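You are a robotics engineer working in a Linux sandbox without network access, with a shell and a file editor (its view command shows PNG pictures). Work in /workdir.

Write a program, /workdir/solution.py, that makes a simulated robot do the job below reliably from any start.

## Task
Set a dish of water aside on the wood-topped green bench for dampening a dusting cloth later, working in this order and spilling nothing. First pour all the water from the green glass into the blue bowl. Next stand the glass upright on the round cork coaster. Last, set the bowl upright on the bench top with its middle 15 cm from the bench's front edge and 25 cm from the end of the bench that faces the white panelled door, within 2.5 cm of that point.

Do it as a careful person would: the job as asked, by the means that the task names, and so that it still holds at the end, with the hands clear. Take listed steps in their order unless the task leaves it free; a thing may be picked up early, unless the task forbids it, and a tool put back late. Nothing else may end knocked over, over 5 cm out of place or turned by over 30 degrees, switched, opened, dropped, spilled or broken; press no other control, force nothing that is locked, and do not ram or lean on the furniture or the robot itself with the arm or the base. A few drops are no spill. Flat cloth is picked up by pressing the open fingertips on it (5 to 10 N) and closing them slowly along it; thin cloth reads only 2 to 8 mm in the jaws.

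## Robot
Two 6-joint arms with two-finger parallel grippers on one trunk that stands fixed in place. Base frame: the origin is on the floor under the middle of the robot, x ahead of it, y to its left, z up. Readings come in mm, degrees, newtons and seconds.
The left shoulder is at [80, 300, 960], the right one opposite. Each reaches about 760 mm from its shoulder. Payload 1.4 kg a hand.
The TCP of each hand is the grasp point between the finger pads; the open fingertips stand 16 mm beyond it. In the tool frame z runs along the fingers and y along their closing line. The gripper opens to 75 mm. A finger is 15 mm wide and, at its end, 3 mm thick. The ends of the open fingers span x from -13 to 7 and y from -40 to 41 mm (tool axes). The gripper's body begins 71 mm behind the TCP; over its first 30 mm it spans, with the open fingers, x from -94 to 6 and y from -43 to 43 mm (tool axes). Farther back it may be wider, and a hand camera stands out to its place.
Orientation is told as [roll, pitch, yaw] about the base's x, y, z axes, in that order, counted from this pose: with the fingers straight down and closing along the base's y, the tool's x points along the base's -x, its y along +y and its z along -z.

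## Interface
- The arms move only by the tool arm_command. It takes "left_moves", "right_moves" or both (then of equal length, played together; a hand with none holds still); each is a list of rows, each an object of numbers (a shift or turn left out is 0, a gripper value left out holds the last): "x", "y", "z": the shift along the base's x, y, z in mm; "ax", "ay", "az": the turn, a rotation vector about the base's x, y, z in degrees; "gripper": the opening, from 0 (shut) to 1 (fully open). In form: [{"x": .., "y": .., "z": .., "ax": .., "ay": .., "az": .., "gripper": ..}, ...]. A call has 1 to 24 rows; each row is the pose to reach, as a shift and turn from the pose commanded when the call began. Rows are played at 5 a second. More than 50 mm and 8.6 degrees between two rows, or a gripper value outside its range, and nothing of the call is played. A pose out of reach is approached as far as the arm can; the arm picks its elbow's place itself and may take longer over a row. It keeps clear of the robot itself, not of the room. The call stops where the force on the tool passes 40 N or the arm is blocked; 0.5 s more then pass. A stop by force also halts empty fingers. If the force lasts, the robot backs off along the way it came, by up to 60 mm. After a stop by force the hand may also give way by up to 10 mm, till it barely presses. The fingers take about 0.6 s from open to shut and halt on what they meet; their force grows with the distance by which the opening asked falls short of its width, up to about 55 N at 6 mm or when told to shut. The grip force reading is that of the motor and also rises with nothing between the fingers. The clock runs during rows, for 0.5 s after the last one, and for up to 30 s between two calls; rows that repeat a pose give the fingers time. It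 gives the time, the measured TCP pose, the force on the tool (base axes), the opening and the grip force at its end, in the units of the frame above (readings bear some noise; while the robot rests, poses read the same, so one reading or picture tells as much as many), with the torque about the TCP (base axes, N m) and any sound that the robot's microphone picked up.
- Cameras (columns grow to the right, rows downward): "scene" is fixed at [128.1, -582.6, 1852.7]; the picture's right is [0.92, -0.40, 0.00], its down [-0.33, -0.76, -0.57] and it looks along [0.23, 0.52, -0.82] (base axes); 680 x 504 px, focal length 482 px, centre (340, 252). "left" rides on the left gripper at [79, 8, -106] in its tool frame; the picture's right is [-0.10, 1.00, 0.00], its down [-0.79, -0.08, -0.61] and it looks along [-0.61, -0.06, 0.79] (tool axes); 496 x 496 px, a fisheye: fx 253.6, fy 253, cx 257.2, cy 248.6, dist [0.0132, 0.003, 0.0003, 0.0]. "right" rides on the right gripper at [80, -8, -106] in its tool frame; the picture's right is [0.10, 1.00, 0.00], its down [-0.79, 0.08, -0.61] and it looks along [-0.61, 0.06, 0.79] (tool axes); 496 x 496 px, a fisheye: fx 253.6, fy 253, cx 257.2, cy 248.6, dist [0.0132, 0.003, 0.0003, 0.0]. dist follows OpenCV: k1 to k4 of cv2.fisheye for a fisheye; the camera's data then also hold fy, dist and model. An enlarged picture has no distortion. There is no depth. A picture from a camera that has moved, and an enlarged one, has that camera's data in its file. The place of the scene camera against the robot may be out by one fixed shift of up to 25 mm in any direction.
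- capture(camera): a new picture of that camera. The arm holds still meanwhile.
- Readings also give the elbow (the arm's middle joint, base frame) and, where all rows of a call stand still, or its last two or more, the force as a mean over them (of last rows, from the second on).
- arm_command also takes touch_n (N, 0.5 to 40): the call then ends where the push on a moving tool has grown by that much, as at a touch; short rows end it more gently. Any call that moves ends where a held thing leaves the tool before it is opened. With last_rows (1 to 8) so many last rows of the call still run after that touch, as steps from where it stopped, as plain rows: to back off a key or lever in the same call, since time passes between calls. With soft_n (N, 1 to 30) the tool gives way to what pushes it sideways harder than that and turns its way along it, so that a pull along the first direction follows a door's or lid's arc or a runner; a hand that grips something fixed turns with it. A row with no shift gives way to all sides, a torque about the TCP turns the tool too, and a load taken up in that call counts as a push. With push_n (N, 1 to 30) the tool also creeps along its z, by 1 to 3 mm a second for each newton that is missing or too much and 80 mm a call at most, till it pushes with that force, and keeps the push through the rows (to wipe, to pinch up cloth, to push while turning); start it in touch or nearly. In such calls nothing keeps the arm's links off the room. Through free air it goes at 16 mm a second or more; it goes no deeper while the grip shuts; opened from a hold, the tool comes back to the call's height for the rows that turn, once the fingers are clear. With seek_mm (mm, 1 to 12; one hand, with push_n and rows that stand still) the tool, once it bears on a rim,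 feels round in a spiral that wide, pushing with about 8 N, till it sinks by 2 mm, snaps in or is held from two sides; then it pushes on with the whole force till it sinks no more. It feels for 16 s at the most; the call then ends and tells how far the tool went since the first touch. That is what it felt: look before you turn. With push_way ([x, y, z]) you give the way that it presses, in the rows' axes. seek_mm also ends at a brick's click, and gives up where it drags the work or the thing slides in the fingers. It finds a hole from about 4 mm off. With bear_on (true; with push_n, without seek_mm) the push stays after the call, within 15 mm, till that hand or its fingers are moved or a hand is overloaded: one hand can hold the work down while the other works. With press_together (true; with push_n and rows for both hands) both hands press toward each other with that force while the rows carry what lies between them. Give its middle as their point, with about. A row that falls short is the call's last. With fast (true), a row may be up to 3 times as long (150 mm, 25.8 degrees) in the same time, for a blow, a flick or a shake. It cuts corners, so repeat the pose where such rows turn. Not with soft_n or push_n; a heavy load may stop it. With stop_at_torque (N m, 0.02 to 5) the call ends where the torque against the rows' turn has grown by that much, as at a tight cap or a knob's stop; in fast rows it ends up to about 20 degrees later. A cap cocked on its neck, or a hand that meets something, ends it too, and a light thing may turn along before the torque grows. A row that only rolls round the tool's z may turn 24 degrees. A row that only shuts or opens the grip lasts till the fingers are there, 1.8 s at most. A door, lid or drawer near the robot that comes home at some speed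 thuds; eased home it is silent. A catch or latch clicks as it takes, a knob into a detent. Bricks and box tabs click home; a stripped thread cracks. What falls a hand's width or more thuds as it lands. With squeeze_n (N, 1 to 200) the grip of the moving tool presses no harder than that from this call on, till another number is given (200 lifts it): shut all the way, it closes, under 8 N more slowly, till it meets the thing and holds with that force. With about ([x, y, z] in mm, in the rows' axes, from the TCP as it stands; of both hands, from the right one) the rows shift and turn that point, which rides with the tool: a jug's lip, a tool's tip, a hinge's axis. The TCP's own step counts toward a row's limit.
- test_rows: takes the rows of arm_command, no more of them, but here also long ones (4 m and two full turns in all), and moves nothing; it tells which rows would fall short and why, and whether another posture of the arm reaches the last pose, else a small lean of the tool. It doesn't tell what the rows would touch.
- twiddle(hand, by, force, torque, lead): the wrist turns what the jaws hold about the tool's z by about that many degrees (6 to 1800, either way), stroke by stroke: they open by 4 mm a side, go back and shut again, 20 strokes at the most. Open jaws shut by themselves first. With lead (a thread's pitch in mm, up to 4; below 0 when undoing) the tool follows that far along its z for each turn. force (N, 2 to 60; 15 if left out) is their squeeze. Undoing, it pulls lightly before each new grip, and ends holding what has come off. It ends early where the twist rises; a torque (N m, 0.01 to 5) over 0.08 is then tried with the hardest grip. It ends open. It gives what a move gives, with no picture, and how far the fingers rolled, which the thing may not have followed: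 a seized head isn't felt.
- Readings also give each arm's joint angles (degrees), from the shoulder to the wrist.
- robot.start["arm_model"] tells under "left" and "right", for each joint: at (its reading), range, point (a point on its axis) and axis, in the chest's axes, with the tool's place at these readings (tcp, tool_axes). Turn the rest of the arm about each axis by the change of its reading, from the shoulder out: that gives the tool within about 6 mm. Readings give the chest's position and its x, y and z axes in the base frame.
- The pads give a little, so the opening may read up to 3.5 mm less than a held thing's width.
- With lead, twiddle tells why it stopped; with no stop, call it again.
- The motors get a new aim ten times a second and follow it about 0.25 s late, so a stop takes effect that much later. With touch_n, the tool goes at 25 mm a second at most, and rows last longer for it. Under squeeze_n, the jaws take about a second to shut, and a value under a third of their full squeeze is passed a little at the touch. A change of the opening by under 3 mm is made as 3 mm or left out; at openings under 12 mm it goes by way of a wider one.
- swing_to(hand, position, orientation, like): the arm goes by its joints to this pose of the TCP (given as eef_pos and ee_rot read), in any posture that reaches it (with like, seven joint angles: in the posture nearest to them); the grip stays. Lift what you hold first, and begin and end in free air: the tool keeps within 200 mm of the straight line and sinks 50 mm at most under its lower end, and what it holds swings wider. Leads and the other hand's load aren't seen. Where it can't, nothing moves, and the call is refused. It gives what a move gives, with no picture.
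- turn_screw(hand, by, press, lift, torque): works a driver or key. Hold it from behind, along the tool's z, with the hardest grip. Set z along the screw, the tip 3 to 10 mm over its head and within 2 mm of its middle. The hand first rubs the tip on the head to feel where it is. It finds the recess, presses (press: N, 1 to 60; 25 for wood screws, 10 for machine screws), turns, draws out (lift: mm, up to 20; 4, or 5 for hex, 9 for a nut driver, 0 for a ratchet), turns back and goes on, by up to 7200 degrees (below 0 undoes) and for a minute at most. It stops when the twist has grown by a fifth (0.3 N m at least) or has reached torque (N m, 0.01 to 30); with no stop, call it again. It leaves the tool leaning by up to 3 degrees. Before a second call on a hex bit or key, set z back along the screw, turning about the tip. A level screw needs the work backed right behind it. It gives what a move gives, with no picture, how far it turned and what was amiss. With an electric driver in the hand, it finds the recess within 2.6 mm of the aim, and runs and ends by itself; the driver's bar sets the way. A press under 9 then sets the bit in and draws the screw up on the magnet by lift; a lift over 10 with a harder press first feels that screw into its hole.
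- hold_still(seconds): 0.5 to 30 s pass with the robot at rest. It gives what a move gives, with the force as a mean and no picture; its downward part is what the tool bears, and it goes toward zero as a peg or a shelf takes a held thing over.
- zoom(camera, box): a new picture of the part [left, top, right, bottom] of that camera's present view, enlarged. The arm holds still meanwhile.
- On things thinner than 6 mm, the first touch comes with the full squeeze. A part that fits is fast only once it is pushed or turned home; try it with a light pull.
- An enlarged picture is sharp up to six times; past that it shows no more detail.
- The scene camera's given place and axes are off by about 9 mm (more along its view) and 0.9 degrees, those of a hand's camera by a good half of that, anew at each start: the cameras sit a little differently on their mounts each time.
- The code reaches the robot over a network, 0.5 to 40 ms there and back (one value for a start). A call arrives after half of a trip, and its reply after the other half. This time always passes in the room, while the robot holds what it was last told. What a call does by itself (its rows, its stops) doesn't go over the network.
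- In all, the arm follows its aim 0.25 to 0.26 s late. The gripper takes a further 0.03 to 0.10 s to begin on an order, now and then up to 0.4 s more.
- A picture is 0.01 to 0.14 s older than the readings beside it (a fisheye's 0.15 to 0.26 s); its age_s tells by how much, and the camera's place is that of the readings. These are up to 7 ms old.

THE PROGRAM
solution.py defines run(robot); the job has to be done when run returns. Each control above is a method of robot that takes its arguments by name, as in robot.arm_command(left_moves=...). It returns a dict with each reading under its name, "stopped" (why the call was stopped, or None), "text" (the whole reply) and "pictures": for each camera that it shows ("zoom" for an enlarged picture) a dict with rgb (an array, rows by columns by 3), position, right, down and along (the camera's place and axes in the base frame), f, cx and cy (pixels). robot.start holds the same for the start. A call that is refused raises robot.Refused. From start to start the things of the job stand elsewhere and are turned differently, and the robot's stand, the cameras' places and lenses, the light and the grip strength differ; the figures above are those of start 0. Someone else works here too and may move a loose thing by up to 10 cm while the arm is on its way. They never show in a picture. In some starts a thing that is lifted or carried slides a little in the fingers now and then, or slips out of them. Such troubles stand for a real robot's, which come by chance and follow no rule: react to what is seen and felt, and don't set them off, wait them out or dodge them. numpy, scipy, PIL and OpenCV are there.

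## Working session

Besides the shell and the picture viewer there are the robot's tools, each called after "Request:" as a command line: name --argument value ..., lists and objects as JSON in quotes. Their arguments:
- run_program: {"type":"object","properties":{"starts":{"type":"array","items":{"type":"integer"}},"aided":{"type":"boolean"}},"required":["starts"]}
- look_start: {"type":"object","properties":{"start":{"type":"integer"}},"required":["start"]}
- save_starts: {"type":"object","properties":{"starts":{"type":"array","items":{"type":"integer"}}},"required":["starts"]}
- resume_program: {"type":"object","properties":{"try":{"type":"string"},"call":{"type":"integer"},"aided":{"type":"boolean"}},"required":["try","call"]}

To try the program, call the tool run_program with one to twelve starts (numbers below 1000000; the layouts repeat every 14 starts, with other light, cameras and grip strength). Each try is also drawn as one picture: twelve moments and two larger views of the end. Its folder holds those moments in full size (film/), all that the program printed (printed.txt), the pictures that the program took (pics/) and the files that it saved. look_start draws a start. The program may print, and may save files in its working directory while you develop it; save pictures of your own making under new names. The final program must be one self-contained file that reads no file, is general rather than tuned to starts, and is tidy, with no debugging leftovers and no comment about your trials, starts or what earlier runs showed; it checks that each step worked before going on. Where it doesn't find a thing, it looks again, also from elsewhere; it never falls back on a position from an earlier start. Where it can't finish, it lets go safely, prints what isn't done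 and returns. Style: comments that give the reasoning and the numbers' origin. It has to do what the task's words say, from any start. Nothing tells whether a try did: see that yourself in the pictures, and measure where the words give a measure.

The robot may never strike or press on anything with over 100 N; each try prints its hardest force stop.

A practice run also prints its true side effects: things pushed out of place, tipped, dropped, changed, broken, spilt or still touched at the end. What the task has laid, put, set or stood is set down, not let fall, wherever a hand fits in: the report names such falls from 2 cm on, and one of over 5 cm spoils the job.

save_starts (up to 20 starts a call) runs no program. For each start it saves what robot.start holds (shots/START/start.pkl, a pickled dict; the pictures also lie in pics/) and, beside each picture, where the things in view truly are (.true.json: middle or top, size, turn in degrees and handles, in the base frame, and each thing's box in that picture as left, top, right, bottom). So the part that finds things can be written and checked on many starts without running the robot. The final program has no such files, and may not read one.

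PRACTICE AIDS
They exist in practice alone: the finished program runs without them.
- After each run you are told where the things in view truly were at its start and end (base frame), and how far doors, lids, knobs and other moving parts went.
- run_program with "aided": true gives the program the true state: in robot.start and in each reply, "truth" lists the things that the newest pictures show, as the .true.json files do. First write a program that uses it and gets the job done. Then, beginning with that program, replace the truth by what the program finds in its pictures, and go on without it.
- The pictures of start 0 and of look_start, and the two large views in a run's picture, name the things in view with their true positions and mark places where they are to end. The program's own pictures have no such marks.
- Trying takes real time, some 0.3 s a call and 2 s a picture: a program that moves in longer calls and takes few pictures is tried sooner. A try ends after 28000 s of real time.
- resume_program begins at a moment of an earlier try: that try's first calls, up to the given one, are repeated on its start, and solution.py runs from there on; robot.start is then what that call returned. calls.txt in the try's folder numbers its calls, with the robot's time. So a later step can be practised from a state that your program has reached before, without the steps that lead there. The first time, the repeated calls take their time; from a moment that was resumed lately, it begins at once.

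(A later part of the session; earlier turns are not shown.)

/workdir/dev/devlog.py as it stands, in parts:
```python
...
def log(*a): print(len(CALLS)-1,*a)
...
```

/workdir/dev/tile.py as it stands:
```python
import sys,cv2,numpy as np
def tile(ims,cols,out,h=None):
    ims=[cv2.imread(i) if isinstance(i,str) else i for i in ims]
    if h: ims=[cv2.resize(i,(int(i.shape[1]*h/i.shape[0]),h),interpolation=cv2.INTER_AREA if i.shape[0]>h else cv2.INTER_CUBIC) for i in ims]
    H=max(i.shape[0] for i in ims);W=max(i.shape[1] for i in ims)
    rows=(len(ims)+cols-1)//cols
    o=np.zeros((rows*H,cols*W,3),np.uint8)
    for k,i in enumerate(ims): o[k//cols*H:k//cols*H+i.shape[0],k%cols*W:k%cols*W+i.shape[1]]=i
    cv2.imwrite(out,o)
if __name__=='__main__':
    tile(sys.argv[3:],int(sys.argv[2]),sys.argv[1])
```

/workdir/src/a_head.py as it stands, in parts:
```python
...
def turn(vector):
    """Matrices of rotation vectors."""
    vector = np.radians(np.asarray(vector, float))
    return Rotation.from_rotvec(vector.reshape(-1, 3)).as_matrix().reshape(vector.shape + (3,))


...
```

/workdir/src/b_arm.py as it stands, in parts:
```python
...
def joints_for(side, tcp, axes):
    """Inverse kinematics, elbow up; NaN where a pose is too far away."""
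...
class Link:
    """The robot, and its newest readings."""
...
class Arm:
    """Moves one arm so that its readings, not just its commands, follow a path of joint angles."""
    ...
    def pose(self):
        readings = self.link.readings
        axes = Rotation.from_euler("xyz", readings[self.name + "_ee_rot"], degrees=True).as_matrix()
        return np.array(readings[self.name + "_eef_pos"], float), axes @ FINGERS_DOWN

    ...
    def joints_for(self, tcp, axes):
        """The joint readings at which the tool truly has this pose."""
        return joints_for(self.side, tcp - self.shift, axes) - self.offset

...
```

```bash
cd /workdir/dev; cat > cl.py <<'E'
import pickle,sys
for f in ('a_head','b_arm'): exec(open(f'/workdir/src/{f}.py').read())
np.set_printoptions(precision=1,suppress=True,linewidth=200)
L=pickle.load(open(f'../runs/{sys.argv[1]}/log.pkl','rb')); a,b=int(sys.argv[2]),int(sys.argv[3]); h=sys.argv[4] if len(sys.argv)>4 else 'left'
for k in range(a,min(b+1,len(L))):
    n,kw,r=L[k]
    if 'left_eef_pos' not in r: continue
    m=kw.get(h+'_moves') or [{}]
    print(k,r['time_s'],len(m),np.array([m[-1].get(c,0) for c in ('x','y','z','ax','ay','az')]),'->',r[h+'_eef_pos'],r[h+'_ee_rot'],'F',r[h+'_force'],'q',np.array(r[h+'_joint angles'])[[0,1,3,4,5,6]],r[h+'_gripper_width'],(r['stopped'] or '')[:60],[(t['centre'],t.get('tilt')) for t in r.get('truth') or [] if ('glass' if h=='left' else 'bowl') in t['name']])
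E
python3 cl.py 009_start1 32 45;  python3 cl.py 009_start1 63 82; grep -n -A3 shut ../runs/009_start4/printed.txt | head -5; python3 cl.py 009_start4 30 42
```

```text
32 51.5 7 [ 32.7 -12.   -3.1   0.   -0.    0. ] -> [673.3, 58.4, 1038.6] [-174.0, -87.8, 153.6] F [-3.6, 1.4, 0.6] q [ 21.9  38.2  87.4 -37.9  91.5   0.2] 75.0  [([691.0, 61.0, 965.0], 0)]
34 53.2 2 [0 0 0 0 0 0] -> [673.2, 57.4, 1038.5] [-173.9, -87.7, 153.6] F [-1.5, 1.1, -0.1] q [ 22.   38.3  87.4 -38.   91.7   0.2] 66.0  [([691.0, 60.0, 965.0], 1)]
35 56.3 10 [-0.  -1.6 62.8 -2.5 -5.9 -0.3] -> [673.3, 57.2, 1039.9] [-105.1, -89.8, 84.7] F [-1.4, 1.3, -0.8] q [ 22.   37.8  85.6 -33.4  91.7   0.2] 66.0 stopped in row 10 (left hand): the arm was blocked; the comm [([688.0, 61.0, 966.0], 2)]
36 57.8 5 [-4.5  1.8  0.8 -0.7 -1.7  0. ] -> [670.4, 58.7, 1040.1] [-174.3, -87.8, 154.0] F [2.7, -1.2, -0.7] q [ 22.   37.5  88.2 -37.9  91.7   0.2] 66.0  [([688.0, 61.0, 965.0], 1)]
37 59.0 3 [-1.7  0.7  3.1 -0.  -0.1  0. ] -> [670.1, 58.8, 1040.6] [-174.0, -87.9, 153.6] F [3.2, -2.2, -2.8] q [ 22.   37.4  88.2 -37.7  91.7   0.2] 66.0  [([687.0, 62.0, 965.0], 1)]
38 60.1 3 [-1.5  0.6  3.2 -0.1 -0.2  0. ] -> [667.5, 58.7, 1040.4] [-173.6, -88.1, 153.2] F [1.8, -1.2, -1.7] q [ 22.1  36.9  89.  -37.7  91.8   0.2] 66.0  [([685.0, 62.0, 965.0], 1)]
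39 61.3 3 [ 0.5  0.5  4.2 -0.2 -0.4  0. ] -> [668.4, 59.5, 1040.8] [-172.5, -88.6, 152.2] F [2.7, -1.2, -4.0] q [ 22.   36.8  88.5 -36.7  91.7   0.1] 66.0  [([685.0, 63.0, 966.0], 1)]
40 63.8 10 [ -0.3   0.1 -52.9   2.3   5.8   0. ] -> [667.9, 59.7, 1037.3] [-169.8, -88.0, 149.5] F [-1.7, 0.2, 2.5] q [ 22.   37.1  89.3 -38.4  91.7   0.3] 66.0  [([685.0, 63.0, 965.0], 1)]
41 65.0 3 [ 1.  -1.3  0.4  0.   0.4  0.1] -> [667.8, 58.8, 1037.0] [-169.1, -88.1, 148.7] F [-6.1, 2.9, 2.4] q [ 22.   37.2  89.2 -38.2  91.7   0.3] 66.0  [([685.0, 63.0, 965.0], 1)]
42 66.1 2 [0 0 0 0 0 0] -> [667.1, 59.5, 1027.8] [-97.8, -89.7, 77.5] F [-4.8, 0.7, 1.0] q [ 22.   37.4  89.2 -36.7  91.7   0.3] 75.0  [([684.0, 63.0, 965.0], 0)]
43 68.5 9 [-74.8  27.8  -0.3   0.7   1.8  -0. ] -> [594.8, 86.3, 1013.2] [-4.7, -86.8, -15.6] F [-0.8, 1.0, -1.1] q [ 22.3  23.1 112.3 -42.2  92.    0.4] 75.0  [([684.0, 63.0, 965.0], 0)]
44 69.6 3 [-2.1  0.8 19.5 -1.  -2.5 -0. ] -> [592.4, 88.0, 1024.8] [1.2, -88.0, -21.5] F [2.1, -0.8, -1.1] q [ 22.3  21.6 112.7 -42.2  92.    0. ] 75.0  [([684.0, 63.0, 965.0], 0)]
45 70.8 3 [-0.  -0.3 10.5 -0.9 -1.5 -0. ] -> [592.2, 88.1, 1039.4] [-105.3, -89.5, 85.1] F [1.7, -0.7, 2.0] q [ 22.3  20.7 112.7 -43.4  92.1   0.5] 75.0  [([684.0, 63.0, 965.0], 0)]
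63 92.5 3 [ 1.1 -1.3 -6.8  0.2  0.6  0.1] -> [666.0, 60.5, 1041.2] [-171.6, -88.0, 151.5] F [-1.7, 1.1, 1.1] q [ 22.   36.4  89.6 -38.   91.9   0.2] 75.0  [([684.0, 63.0, 965.0], 0)]
65 94.2 2 [0 0 0 0 0 0] -> [666.0, 60.6, 1041.2] [-171.7, -88.0, 151.6] F [-1.5, 1.3, 1.8] q [ 22.   36.4  89.6 -38.   91.9   0.2] 66.4  [([684.0, 63.0, 965.0], 0)]
66 97.3 10 [-3.   1.2 64.4 -2.5 -5.6  0.1] -> [663.1, 61.8, 1043.6] [-16.0, -88.8, -4.2] F [-1.5, 0.6, -1.7] q [ 22.   35.   88.2 -32.   91.9   0.4] 66.4 stopped in row 10 (left hand): the arm was blocked; the comm [([678.0, 66.0, 966.0], 3)]
67 98.9 5 [-11.    3.9  23.9  -1.6  -3.8   0. ] -> [654.8, 65.0, 1044.9] [-126.1, -89.6, 106.0] F [5.3, -2.1, -2.5] q [ 22.   33.2  92.2 -35.6  91.9   0.3] 66.4  [([671.0, 68.0, 966.0], 2)]
68 100.5 3 [ 0.  -0.4  3.5 -0.5 -1.3  0. ] -> [654.1, 65.2, 1042.3] [-145.4, -89.3, 125.3] F [-1.4, 0.1, -0.8] q [ 22.   33.4  92.9 -36.9  91.9   0.4] 66.4 stopped in row 3 (left hand): the arm was blocked; the comma [([671.0, 68.0, 966.0], 1)]
69 102.1 5 [-4.9  1.6  2.9 -0.5 -1.3  0. ] -> [650.9, 66.5, 1042.6] [-171.4, -88.0, 151.2] F [4.5, -1.7, -0.7] q [ 22.   33.   94.9 -39.9  91.9   0.2] 66.4  [([669.0, 69.0, 965.0], 0)]
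70 103.3 3 [-0.2 -0.4  2.7  0.   0.2  0. ] -> [650.0, 66.5, 1042.3] [-169.1, -88.5, 149.0] F [1.8, -0.3, -2.6] q [ 22.1  32.7  94.9 -39.1  91.9   0.2] 66.4  [([668.0, 69.0, 965.0], 0)]
71 104.4 3 [ 0.5  0.3  4.1 -0.2 -0.4  0.1] -> [649.7, 66.0, 1042.7] [-169.3, -88.5, 149.2] F [1.4, 0.3, -2.4] q [ 22.2  32.6  94.9 -39.   92.1   0.2] 66.4  [([668.0, 69.0, 965.0], 0)]
72 105.5 3 [ 0.8  0.6  3.7 -0.2 -0.4  0. ] -> [650.0, 66.6, 1042.7] [-169.7, -88.5, 149.7] F [-0.2, -0.5, -3.2] q [ 22.1  32.6  94.9 -39.   92.1   0.2] 66.4  [([668.0, 69.0, 965.0], 0)]
73 108.1 10 [  2.   -0.8 -69.2   3.3   8.2   0. ] -> [656.6, 65.0, 1039.5] [-168.1, -88.4, 148.1] F [-6.4, 1.7, 3.7] q [ 22.   34.3  93.1 -39.1  92.    0.3] 66.3  [([671.0, 68.0, 966.0], 3)]
74 109.3 3 [  3.8  -0.1 -13.5   1.3   2.9   0. ] -> [662.7, 63.0, 1039.1] [-165.8, -89.3, 145.7] F [-4.4, 0.7, 5.5] q [ 21.9  35.5  90.3 -36.5  91.9   0.2] 66.3  [([674.0, 67.0, 967.0], 6)]
75 110.4 2 [0 0 0 0 0 0] -> [661.8, 63.3, 1011.4] [-1.0, -86.5, -19.1] F [-0.5, -0.7, 4.3] q [ 21.9  36.9  90.5 -33.9  91.9   0.2] 75.0  [([668.0, 69.0, 965.0], 0)]
76 112.8 9 [-68.6  25.6 -14.7   2.    4.8  -0. ] -> [598.5, 86.8, 1002.1] [-0.4, -83.2, -19.6] F [1.3, -0.3, 4.8] q [ 22.2  24.1 109.9 -37.1  92.2   0.3] 75.0  [([668.0, 69.0, 965.0], 0)]
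77 113.9 3 [-8.3  2.9 12.8 -0.8 -2.  -0. ] -> [584.7, 92.9, 993.9] [-0.3, -82.0, -19.3] F [-2.1, 0.3, 0.2] q [ 22.3  21.9 113.9 -37.8  92.6   0.4] 74.9  [([668.0, 69.0, 965.0], 0)]
78 115.1 3 [ 2.3 -1.5  8.1 -0.4 -1.2 -0.2] -> [585.1, 93.5, 993.9] [1.2, -81.5, -20.8] F [-1.1, 1.1, 1.0] q [ 22.2  21.9 113.5 -36.9  92.6   0.2] 75.0  [([668.0, 69.0, 965.0], 0)]
79 116.2 3 [ 0.7 -1.8  3.6 -0.2 -0.4 -0.3] -> [585.2, 92.2, 994.0] [0.8, -81.3, -20.7] F [1.3, 0.4, 1.4] q [ 22.3  21.9 113.2 -36.3  92.3   0.2] 75.0  [([668.0, 69.0, 965.0], 0)]
29:42 shut 66.5
30-44 lift miss 6.3 -> 1.2 w 3.65 66.5
31-46 look ('left', 'scene')  gla+[-1.2 -1.4 1.7] H(h 104.5 dip 2.6 z 22.7 tilt 2.2) bow+[0.4 0.2 -0. ] can+[0.3 -1.4 -0. ] coa+[-0.7 -1.9 -0. ]
32-46 pour -130.0 -70.0 20.0 1
--
31 46.8 9 [ 45.7  39.3 -21.3  -0.2  -9.4  -0.1] -> [597.9, 137.0, 1030.3] [-2.2, -88.0, -17.0] F [-1.3, -0.4, 0.0] q [ 15.9  18.9 115.1 -42.   86.6   0. ] 75.0  [([678.0, 111.0, 965.0], 0)]
34 49.3 5 [-1.7  0.1 -0.8  0.3 -0.2 -0.2] -> [597.9, 136.9, 1029.9] [1.9, -88.2, -21.2] F [0.7, -0.4, 1.9] q [ 15.9  19.  115.3 -42.5  86.6  -0.2] 75.0  [([678.0, 111.0, 965.0], 0)]
35 50.5 3 [ 0.1 -0.1 -1.7  0.1  0.2 -0. ] -> [597.6, 135.9, 1029.2] [5.0, -88.1, -24.4] F [0.3, 0.2, -1.0] q [ 16.   19.1 115.3 -42.5  86.6  -0.3] 75.0  [([678.0, 111.0, 965.0], 0)]
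36 52.4 7 [ 42.  -15.7  -3.8  -0.    0.   -0. ] -> [639.7, 121.9, 1026.6] [7.8, -88.2, -27.2] F [-3.6, 0.9, 0.5] q [ 16.2  27.9 103.  -39.2  86.8  -0.3] 75.0  [([678.0, 111.0, 965.0], 0)]
37 53.6 3 [-0.3 -0.9 -2.4  0.1  0.3  0.1] -> [639.4, 121.4, 1024.2] [7.7, -87.9, -27.2] F [1.3, 0.3, 1.0] q [ 16.3  28.  103.2 -39.2  86.8  -0.4] 75.0  [([678.0, 111.0, 965.0], 0)]
39 55.6 5 [ 0.  -1.1  0.4  0.  -0.1  0. ] -> [639.3, 120.0, 1024.0] [4.8, -87.9, -24.3] F [-1.7, 0.9, 1.4] q [ 16.4  28.1 103.2 -39.2  87.   -0.3] 75.0  [([678.0, 111.0, 965.0], 0)]
40 57.6 7 [ 32.6 -12.4  -3.1  -0.    0.   -0. ] -> [671.5, 107.5, 1022.5] [4.7, -88.1, -24.2] F [-3.0, 0.9, 0.6] q [ 16.8  35.1  92.4 -35.6  87.3  -0.2] 75.0  [([678.0, 111.0, 965.0], 0)]
42 59.3 2 [0 0 0 0 0 0] -> [671.6, 107.6, 1022.6] [8.0, -88.2, -27.5] F [-1.9, 1.5, 1.0] q [ 16.8  35.1  92.4 -35.7  87.3  -0.3] 66.5  [([678.0, 111.0, 965.0], 0)]
```

View /workdir/runs/009_start1/film.png

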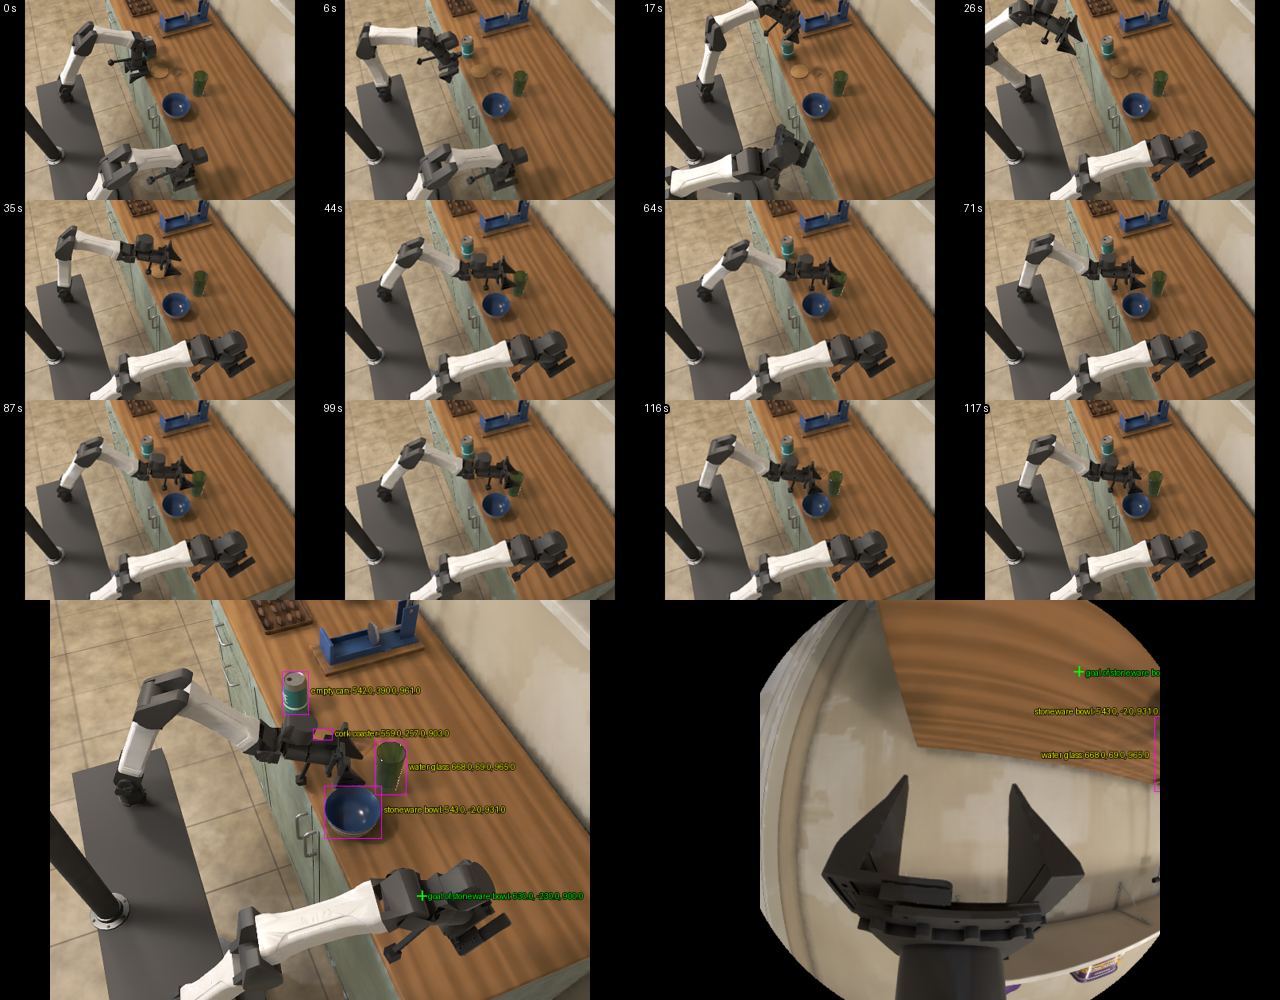

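```bash
cd /workdir/dev; cat > ce.py <<'E'
import pickle,sys
for f in ('a_head','b_arm'): exec(open(f'/workdir/src/{f}.py').read())
np.set_printoptions(precision=1,suppress=True,linewidth=200)
L=pickle.load(open(f'../runs/{sys.argv[1]}/log.pkl','rb')); a,b=int(sys.argv[2]),int(sys.argv[3]); h=sys.argv[4] if len(sys.argv)>4 else 'left'
class R: start=L[0][2]
link=Link(R); arm=Arm(link,h); p,A=arm.pose
for k,(n,kw,r) in enumerate(L[:b+1]):
    if 'left_eef_pos' not in r or k==0: continue
    link.readings=r
    m=(kw.get(h+'_moves') or [{}])[-1]; v=np.array([m.get(c,0) for c in ('x','y','z','ax','ay','az')],float)
    p=p+v[:3]; A=turn(v[3:])@A
    if k>=a: print(k,'err',arm.pose[0]-p,'qerr',arm.q-joints_for(arm.side,p,A),'F',r[h+'_force'],r[h+'_torque'],arm.width,'STOP' if r['stopped'] else '')
    if r['stopped']: p,A=arm.pose
E
python3 ce.py 009_start1 32 45; python3 ce.py 009_start1 65 79; echo; python3 ce.py 009_start4 42 56; python3 - <<'E'
import pickle,cv2
from tile import tile
ims=[]
for r in ('009_start1','009_start4','009_start3','009_start8'):
    L=pickle.load(open(f'../runs/{r}/log.pkl','rb'))
    k=[i for i,c in enumerate(L) if c[0]=='arm_command' and (c[1].get('left_moves') or [{}])[0].get('gripper')==0][0]
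    ims.append(L[k-1][2]['pictures']['left']['rgb'][...,::-1])
    if r=='009_start1': print(L[35][2]['text'])
tile(ims,4,'../tmp/a.png')
E
```

```text
32 err [-0.5 -0.6  5. ] qerr [-0.  -0.4 -0.1 -0.2 -0.2 -0.2] F [-3.6, 1.4, 0.6] [-0.03, -0.04, 0.02] 75.0 
34 err [-0.6 -1.6  4.9] qerr [-0.1 -0.3 -0.1 -0.3 -0.  -0.2] F [-1.5, 1.1, -0.1] [0.03, 0.01, -0.04] 66.0 
35 err [ -0.4  -0.1 -56.5] qerr [-0.   2.3  1.5  4.2  0.2 -0. ] F [-1.4, 1.3, -0.8] [0.03, 0.12, -0.01] 66.0 STOP
36 err [ 1.6 -0.3 -0.6] qerr [-0.   0.4 -0.4 -0.4  0.1 -0. ] F [2.7, -1.2, -0.7] [0.01, 0.01, 0.0] 66.0 
37 err [ 2.9 -0.9 -3.2] qerr [-0.   1.  -0.7 -0.4  0.1 -0. ] F [3.2, -2.2, -2.8] [-0.08, -0.14, 0.0] 66.0 
38 err [ 1.8 -1.6 -6.6] qerr [-0.1  1.  -0.2 -0.5  0.2 -0. ] F [1.8, -1.2, -1.7] [-0.07, -0.08, 0.0] 66.0 
39 err [  2.2  -1.3 -10.4] qerr [-0.1  1.1 -0.5  0.5  0.2  0.1] F [2.7, -1.2, -4.0] [-0.08, -0.13, -0.01] 66.0 
40 err [ 2.  -1.2 39. ] qerr [-0.1 -1.9 -0.6 -3.2  0.2 -0.1] F [-1.7, 0.2, 2.5] [0.02, 0.03, 0.01] 66.0 
41 err [ 0.9 -0.8 38.3] qerr [ 0.  -2.   0.1 -4.  -0.   0. ] F [-6.1, 2.9, 2.4] [-0.04, -0.1, -0.04] 66.0 
42 err [ 0.2 -0.1 29.1] qerr [ 0.  -1.8  0.1 -2.5 -0.   0. ] F [-4.8, 0.7, 1.0] [0.0, -0.1, -0.01] 75.0 
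43 err [ 2.8 -1.  14.9] qerr [ 0.  -0.4 -0.2 -2.2 -0.   0. ] F [-0.8, 1.0, -1.1] [0.01, -0.05, -0.06] 75.0 
44 err [ 2.5 -0.2  7. ] qerr [ 0.1  0.  -0.4 -0.9 -0.   0.4] F [2.1, -0.8, -1.1] [0.02, 0.04, 0.01] 75.0 
45 err [ 2.3  0.2 11.1] qerr [ 0.1 -0.2 -0.5 -0.9  0.1  0.1] F [1.7, -0.7, 2.0] [0.05, 0.09, 0.04] 75.0 
65 err [ 0.6  1.  18.3] qerr [ 0.1 -1.  -0.3 -1.3  0.1  0.2] F [-1.5, 1.3, 1.8] [0.04, 0.05, -0.04] 66.4 
66 err [  0.7   1.  -43.6] qerr [ 0.1  2.1  0.4  4.3 -0.   0.1] F [-1.5, 0.6, -1.7] [-0.03, -0.06, -0.03] 66.4 STOP
67 err [  2.7  -0.7 -22.6] qerr [ 0.   1.8 -0.2  1.1  0.   0.1] F [5.3, -2.1, -2.5] [0.0, 0.04, -0.01] 66.4 
68 err [  1.9  -0.1 -28.6] qerr [ 0.1  1.9  0.1  1.8 -0.  -0.1] F [-1.4, 0.1, -0.8] [0.06, 0.14, 0.01] 66.4 STOP
69 err [ 1.7 -0.3 -2.6] qerr [ 0.1  0.6 -0.3 -0.4 -0.1  0.1] F [4.5, -1.7, -0.7] [0.02, 0.04, 0.01] 66.4 
70 err [ 1.   0.1 -5.6] qerr [ 0.1  0.6  0.1 -0.4 -0.2  0.1] F [1.8, -0.3, -2.6] [-0.08, -0.13, -0.01] 66.4 
71 err [ 0.2 -0.7 -9.3] qerr [-0.1  0.7  0.3 -0.3 -0.1  0.2] F [1.4, 0.3, -2.4] [-0.06, -0.16, -0.08] 66.4 
72 err [ -0.3  -0.8 -13. ] qerr [-0.1  0.8  0.6 -0.3  0.   0.2] F [-0.2, -0.5, -3.2] [-0.06, -0.16, -0.01] 66.4 
73 err [ 4.2 -1.6 53. ] qerr [ 0.  -2.5 -1.  -4.3 -0.1  0. ] F [-6.4, 1.7, 3.7] [-0.01, -0.08, -0.01] 66.3 
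74 err [ 6.6 -3.5 66.1] qerr [-0.  -2.9 -1.3 -5.9 -0.1 -0. ] F [-4.4, 0.7, 5.5] [0.0, 0.09, 0.0] 66.3 
75 err [ 5.7 -3.2 38.4] qerr [-0.  -1.5 -1.1 -3.3 -0.1 -0. ] F [-0.5, -0.7, 4.3] [0.31, 0.84, 0.09] 75.0 
76 err [11.  -5.3 43.8] qerr [-0.  -1.4 -1.2 -5.  -0.1 -0.1] F [1.3, -0.3, 4.8] [0.16, 0.44, 0.05] 75.0 
77 err [ 5.5 -2.1 22.8] qerr [-0.1 -0.8 -0.3 -3.4  0.3 -0.2] F [-2.1, 0.3, 0.2] [-0.06, 0.01, -0.05] 74.9 
78 err [ 3.6  0.  14.7] qerr [ 0.  -0.5 -0.2 -2.   0.5 -0.2] F [-1.1, 1.1, 1.0] [-0.11, -0.07, 0.03] 75.0 
79 err [ 3.   0.5 11.1] qerr [-0.  -0.4 -0.1 -1.4  0.5 -0.2] F [1.3, 0.4, 1.4] [0.02, 0.08, 0.0] 75.0 

42 err [-0.4  1.3  5.5] qerr [ 0.2 -0.5  0.1 -0.2 -0.4 -0. ] F [-1.9, 1.5, 1.0] [0.03, 0.0, -0.02] 66.5 
43 err [ -0.    1.8 -41.2] qerr [0.2 1.9 0.6 3.6 0.  0. ] F [3.1, -0.5, -3.9] [0.01, 0.02, -0.01] 66.5 
44 err [  0.7   1.8 -39.9] qerr [ 0.2  2.   0.3  3.7 -0.  -0.1] F [5.0, -2.0, -1.7] [0.01, 0.05, 0.01] 66.5 
47 err [ -2.3   1.6 -27.6] qerr [ 0.1  0.4  1.3  2.8  0.1 -0. ] F [-3.1, 0.8, -3.2] [-0.06, -0.04, 0.05] 66.5 
48 err [ -2.2   1.4 -25.6] qerr [ 0.1  0.5  0.9  2.9 -0.  -0. ] F [-3.3, 0.8, -2.4] [-0.04, -0.05, 0.0] 66.5 
51 err [  0.    2.1 -22.9] qerr [0.2 0.7 0.3 3.3 0.2 0.2] F [-2.9, 0.2, -2.9] [-0.04, -0.04, 0.02] 66.5 
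54 err [ -1.    1.7 -19.2] qerr [0.  0.4 0.9 2.6 0.2 0.1] F [-10.2, 4.5, -3.1] [-0.05, -0.05, 0.07] 66.5 
time_s: 56.3
left_eef_pos: [673.3, 57.2, 1039.9]
left_ee_rot: [-105.1, -89.8, 84.7]
left_force: [-1.4, 1.3, -0.8]
left_torque: [0.03, 0.12, -0.01]
left_gripper_width: 66.0
left_gripper_force: 54.4
left_joint angles: [22.0, 37.8, 0.0, 85.6, -33.4, 91.7, 0.2]
left_elbow: [229.1, 231.9, 1169.1]
right_eef_pos: [592.3, -371.6, 1094.2]
right_ee_rot: [-1.3, -44.6, 4.7]
right_force: [-1.5, 0.0, -1.1]
right_torque: [0.0, 0.0, -0.01]
right_gripper_width: 75.0
right_gripper_force: 0.1
right_joint angles: [-9.5, 39.3, 0.0, 32.8, 64.0, 81.4, -10.2]
right_elbow: [245.0, -331.1, 1164.0]
left joints allow a turn about the tool's z of: [110.0, -110.0]
chest position: [-0.1, 0.0, 960.1]
chest axes: [[1.0, 0.0, 0.0], [0.0, 1.0, 0.0], [0.0, 0.0, 1.0]]
stops so far: 1
stopped in row 10 (left hand): the arm was blocked; the commanded pose is now the measured one
```

View /workdir/tmp/a.png

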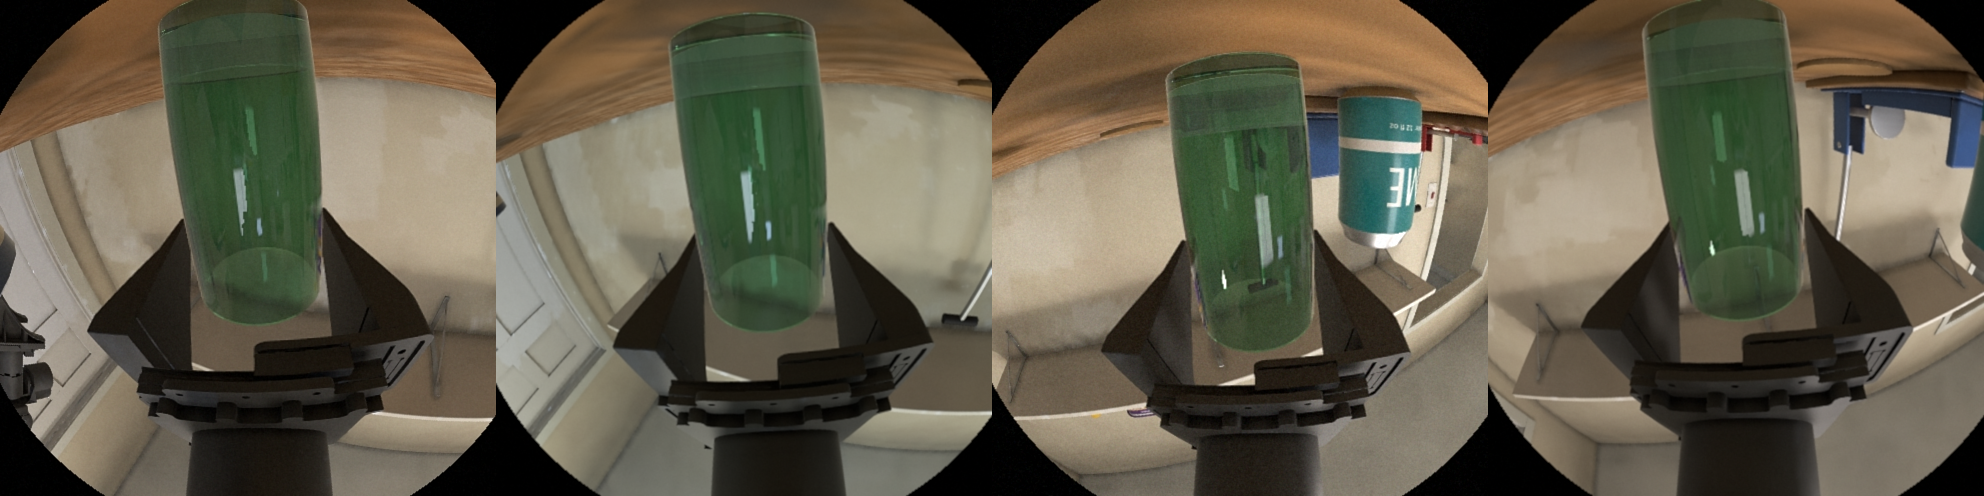

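```bash
cd /workdir; cat > solution.py <<'E'
import numpy as np
np.set_printoptions(precision=1,suppress=True,linewidth=200)
def run(robot):
    S={'c':np.array(robot.start['left_eef_pos'])-[0,0,5]}
    def go(name,rows,**kw):
        r=robot.arm_command(left_moves=[dict(zip(('x','y','z','ax','ay'),map(float,v))) for v in rows],**kw)
        S['c']=S['c']+np.array(rows[-1][:3]); p=np.array(r['left_eef_pos'])
        print(name,r['time_s'],p,'err',p-S['c'],r['left_force'],(r['stopped'] or '')[:45])
        if r['stopped']: S['c']=p
        return not r['stopped']
    up=lambda n,h=70:[np.array([0,0,h,-2.2,-6])*k/n for k in range(1,n+1)]
    def relift(ok):
        if not ok: go(' relift',up(6,45))
    go('lift no tail',up(8))
    r=robot.hold_still(seconds=2); print('hold',r['left_eef_pos'],r['stopped'])
    relift(go('1 still',[[0,0,0]]))
    relift(go('1 row 3mm',[[0,0,3]]))
    relift(go('2 rows 3mm',[[0,0,3]]*2))
    relift(go('6 still',[[0,0,0]]*6))
    relift(go('3 rows 3mm',[[0,0,3]]*3))
    relift(go('slow side 2mm',[[1*k,2*k,0] for k in range(1,13)]))
    relift(go('side 6mm',[[-2*k,-6*k,0] for k in range(1,5)]))
    relift(go('side + 4 still',[[2*k,6*k,0] for k in (1,2,3,4,4,4,4,4)]))
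    relift(go('down + 4 still',[[0,0,-3*k] for k in (1,2,3,4,4,4,4,4)]))
    relift(go('up + 4 still',[[0,0,3*k] for k in (1,2,3,4,4,4,4,4)]))
    relift(go('roll + 4 still',[[0,0,0,2*k,-.7*k] for k in (1,2,3,4,4,4,4,4)]))
E
```

```text
(no output)
```

Request:
resume_program --try "009_start1" --call 34

```text
start 1: the program ran to its end; ended at 77 s after 13 calls; force stops 0; side effects: glass is still touched; picture: runs/010_start1/film.png
truly, at the start (base frame, mm): water glass middle [691.0, 61.0, 965.0], turned -132.0 degrees; stoneware bowl middle [543.0, -2.0, 931.0], turned 98.0 degrees; cork coaster middle [559.0, 257.0, 903.0], turned -109.0 degrees; utility bench top top [767.0, 380.0, 900.0], turned -90.0 degrees; empty can middle [542.0, 390.0, 961.0], turned -110.0 degrees; utility bench nut cupboard door middle [489.0, 379.0, 475.0], turned to 0.0 degrees (shut 0.0, open 100.0); utility bench cleaning cupboard door middle [489.0, -180.0, 475.0], turned to 0.0 degrees (shut 0.0, open 100.0)
truly, at the end (base frame, mm): water glass middle [699.0, 88.0, 968.0], turned -134.0 degrees; stoneware bowl middle [543.0, -2.0, 931.0], turned 98.0 degrees; cork coaster middle [559.0, 257.0, 903.0], turned -109.0 degrees; utility bench top top [767.0, 380.0, 900.0], turned -90.0 degrees; empty can middle [542.0, 390.0, 961.0], turned -110.0 degrees
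truly, parts that move: utility bench nut cupboard door turns from 0 (shut) to 100 (open) degrees: 0 at the start, 0 to 0 on the way, 0 at the end; utility bench cleaning cupboard door turns from 0 (shut) to 100 (open) degrees: 0 at the start, 0 to 0 on the way, 0 at the end; can press ram slides from -1 (shut) to 107 (open) mm: -0 at the start, -0 to -0 on the way, -0 at the end
lift no tail 55.9 [ 673.3   58.  1040.4] err [  0.3   0.3 -63.4] [-0.1, 0.7, 0.1] stopped in row 8 (left hand): the arm was blo
hold [673.4, 58.0, 1040.4] None
1 still 59.1 [ 673.4   58.  1040.4] err [0.1 0.  0. ] [-1.2, 1.0, -1.1] 
1 row 3mm 59.9 [ 673.2   57.8 1040.6] err [-0.1 -0.2 -2.8] [-4.8, 0.4, -2.5] 
2 rows 3mm 60.8 [ 673.2   57.6 1040.9] err [-0.1 -0.4 -5.5] [-3.0, 1.5, -2.7] 
6 still 62.6 [ 673.3   57.6 1040.9] err [ 0.  -0.4 -5.5] [-3.6, 1.4, -3.1] 
3 rows 3mm 63.7 [ 673.1   57.3 1041.1] err [-0.2 -0.7 -8.3] [-3.1, 1.3, -3.5] 
slow side 2mm 66.7 [ 681.5   79.8 1040.9] err [-3.8 -2.2 -8.5] [-3.4, 1.5, -3.1] 
side 6mm 68.0 [ 676.5   61.3 1040.9] err [-0.8  3.3 -8.5] [-5.9, 4.0, -2.0] 
side + 4 still 70.2 [ 683.2   80.8 1040.8] err [-2.1 -1.2 -8.6] [-2.4, 0.4, -0.7] 
down + 4 still 72.3 [ 683.9   81.  1039.9] err [-1.4 -1.   2.5] [1.2, 0.5, 0.1] 
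up + 4 still 74.5 [ 683.4   80.3 1040.7] err [-1.9 -1.7 -8.7] [-4.8, 1.4, -2.8] 
roll + 4 still 76.6 [ 684.1   80.2 1041.9] err [-1.2 -1.8 -7.5] [-1.7, 1.8, -1.3]
```

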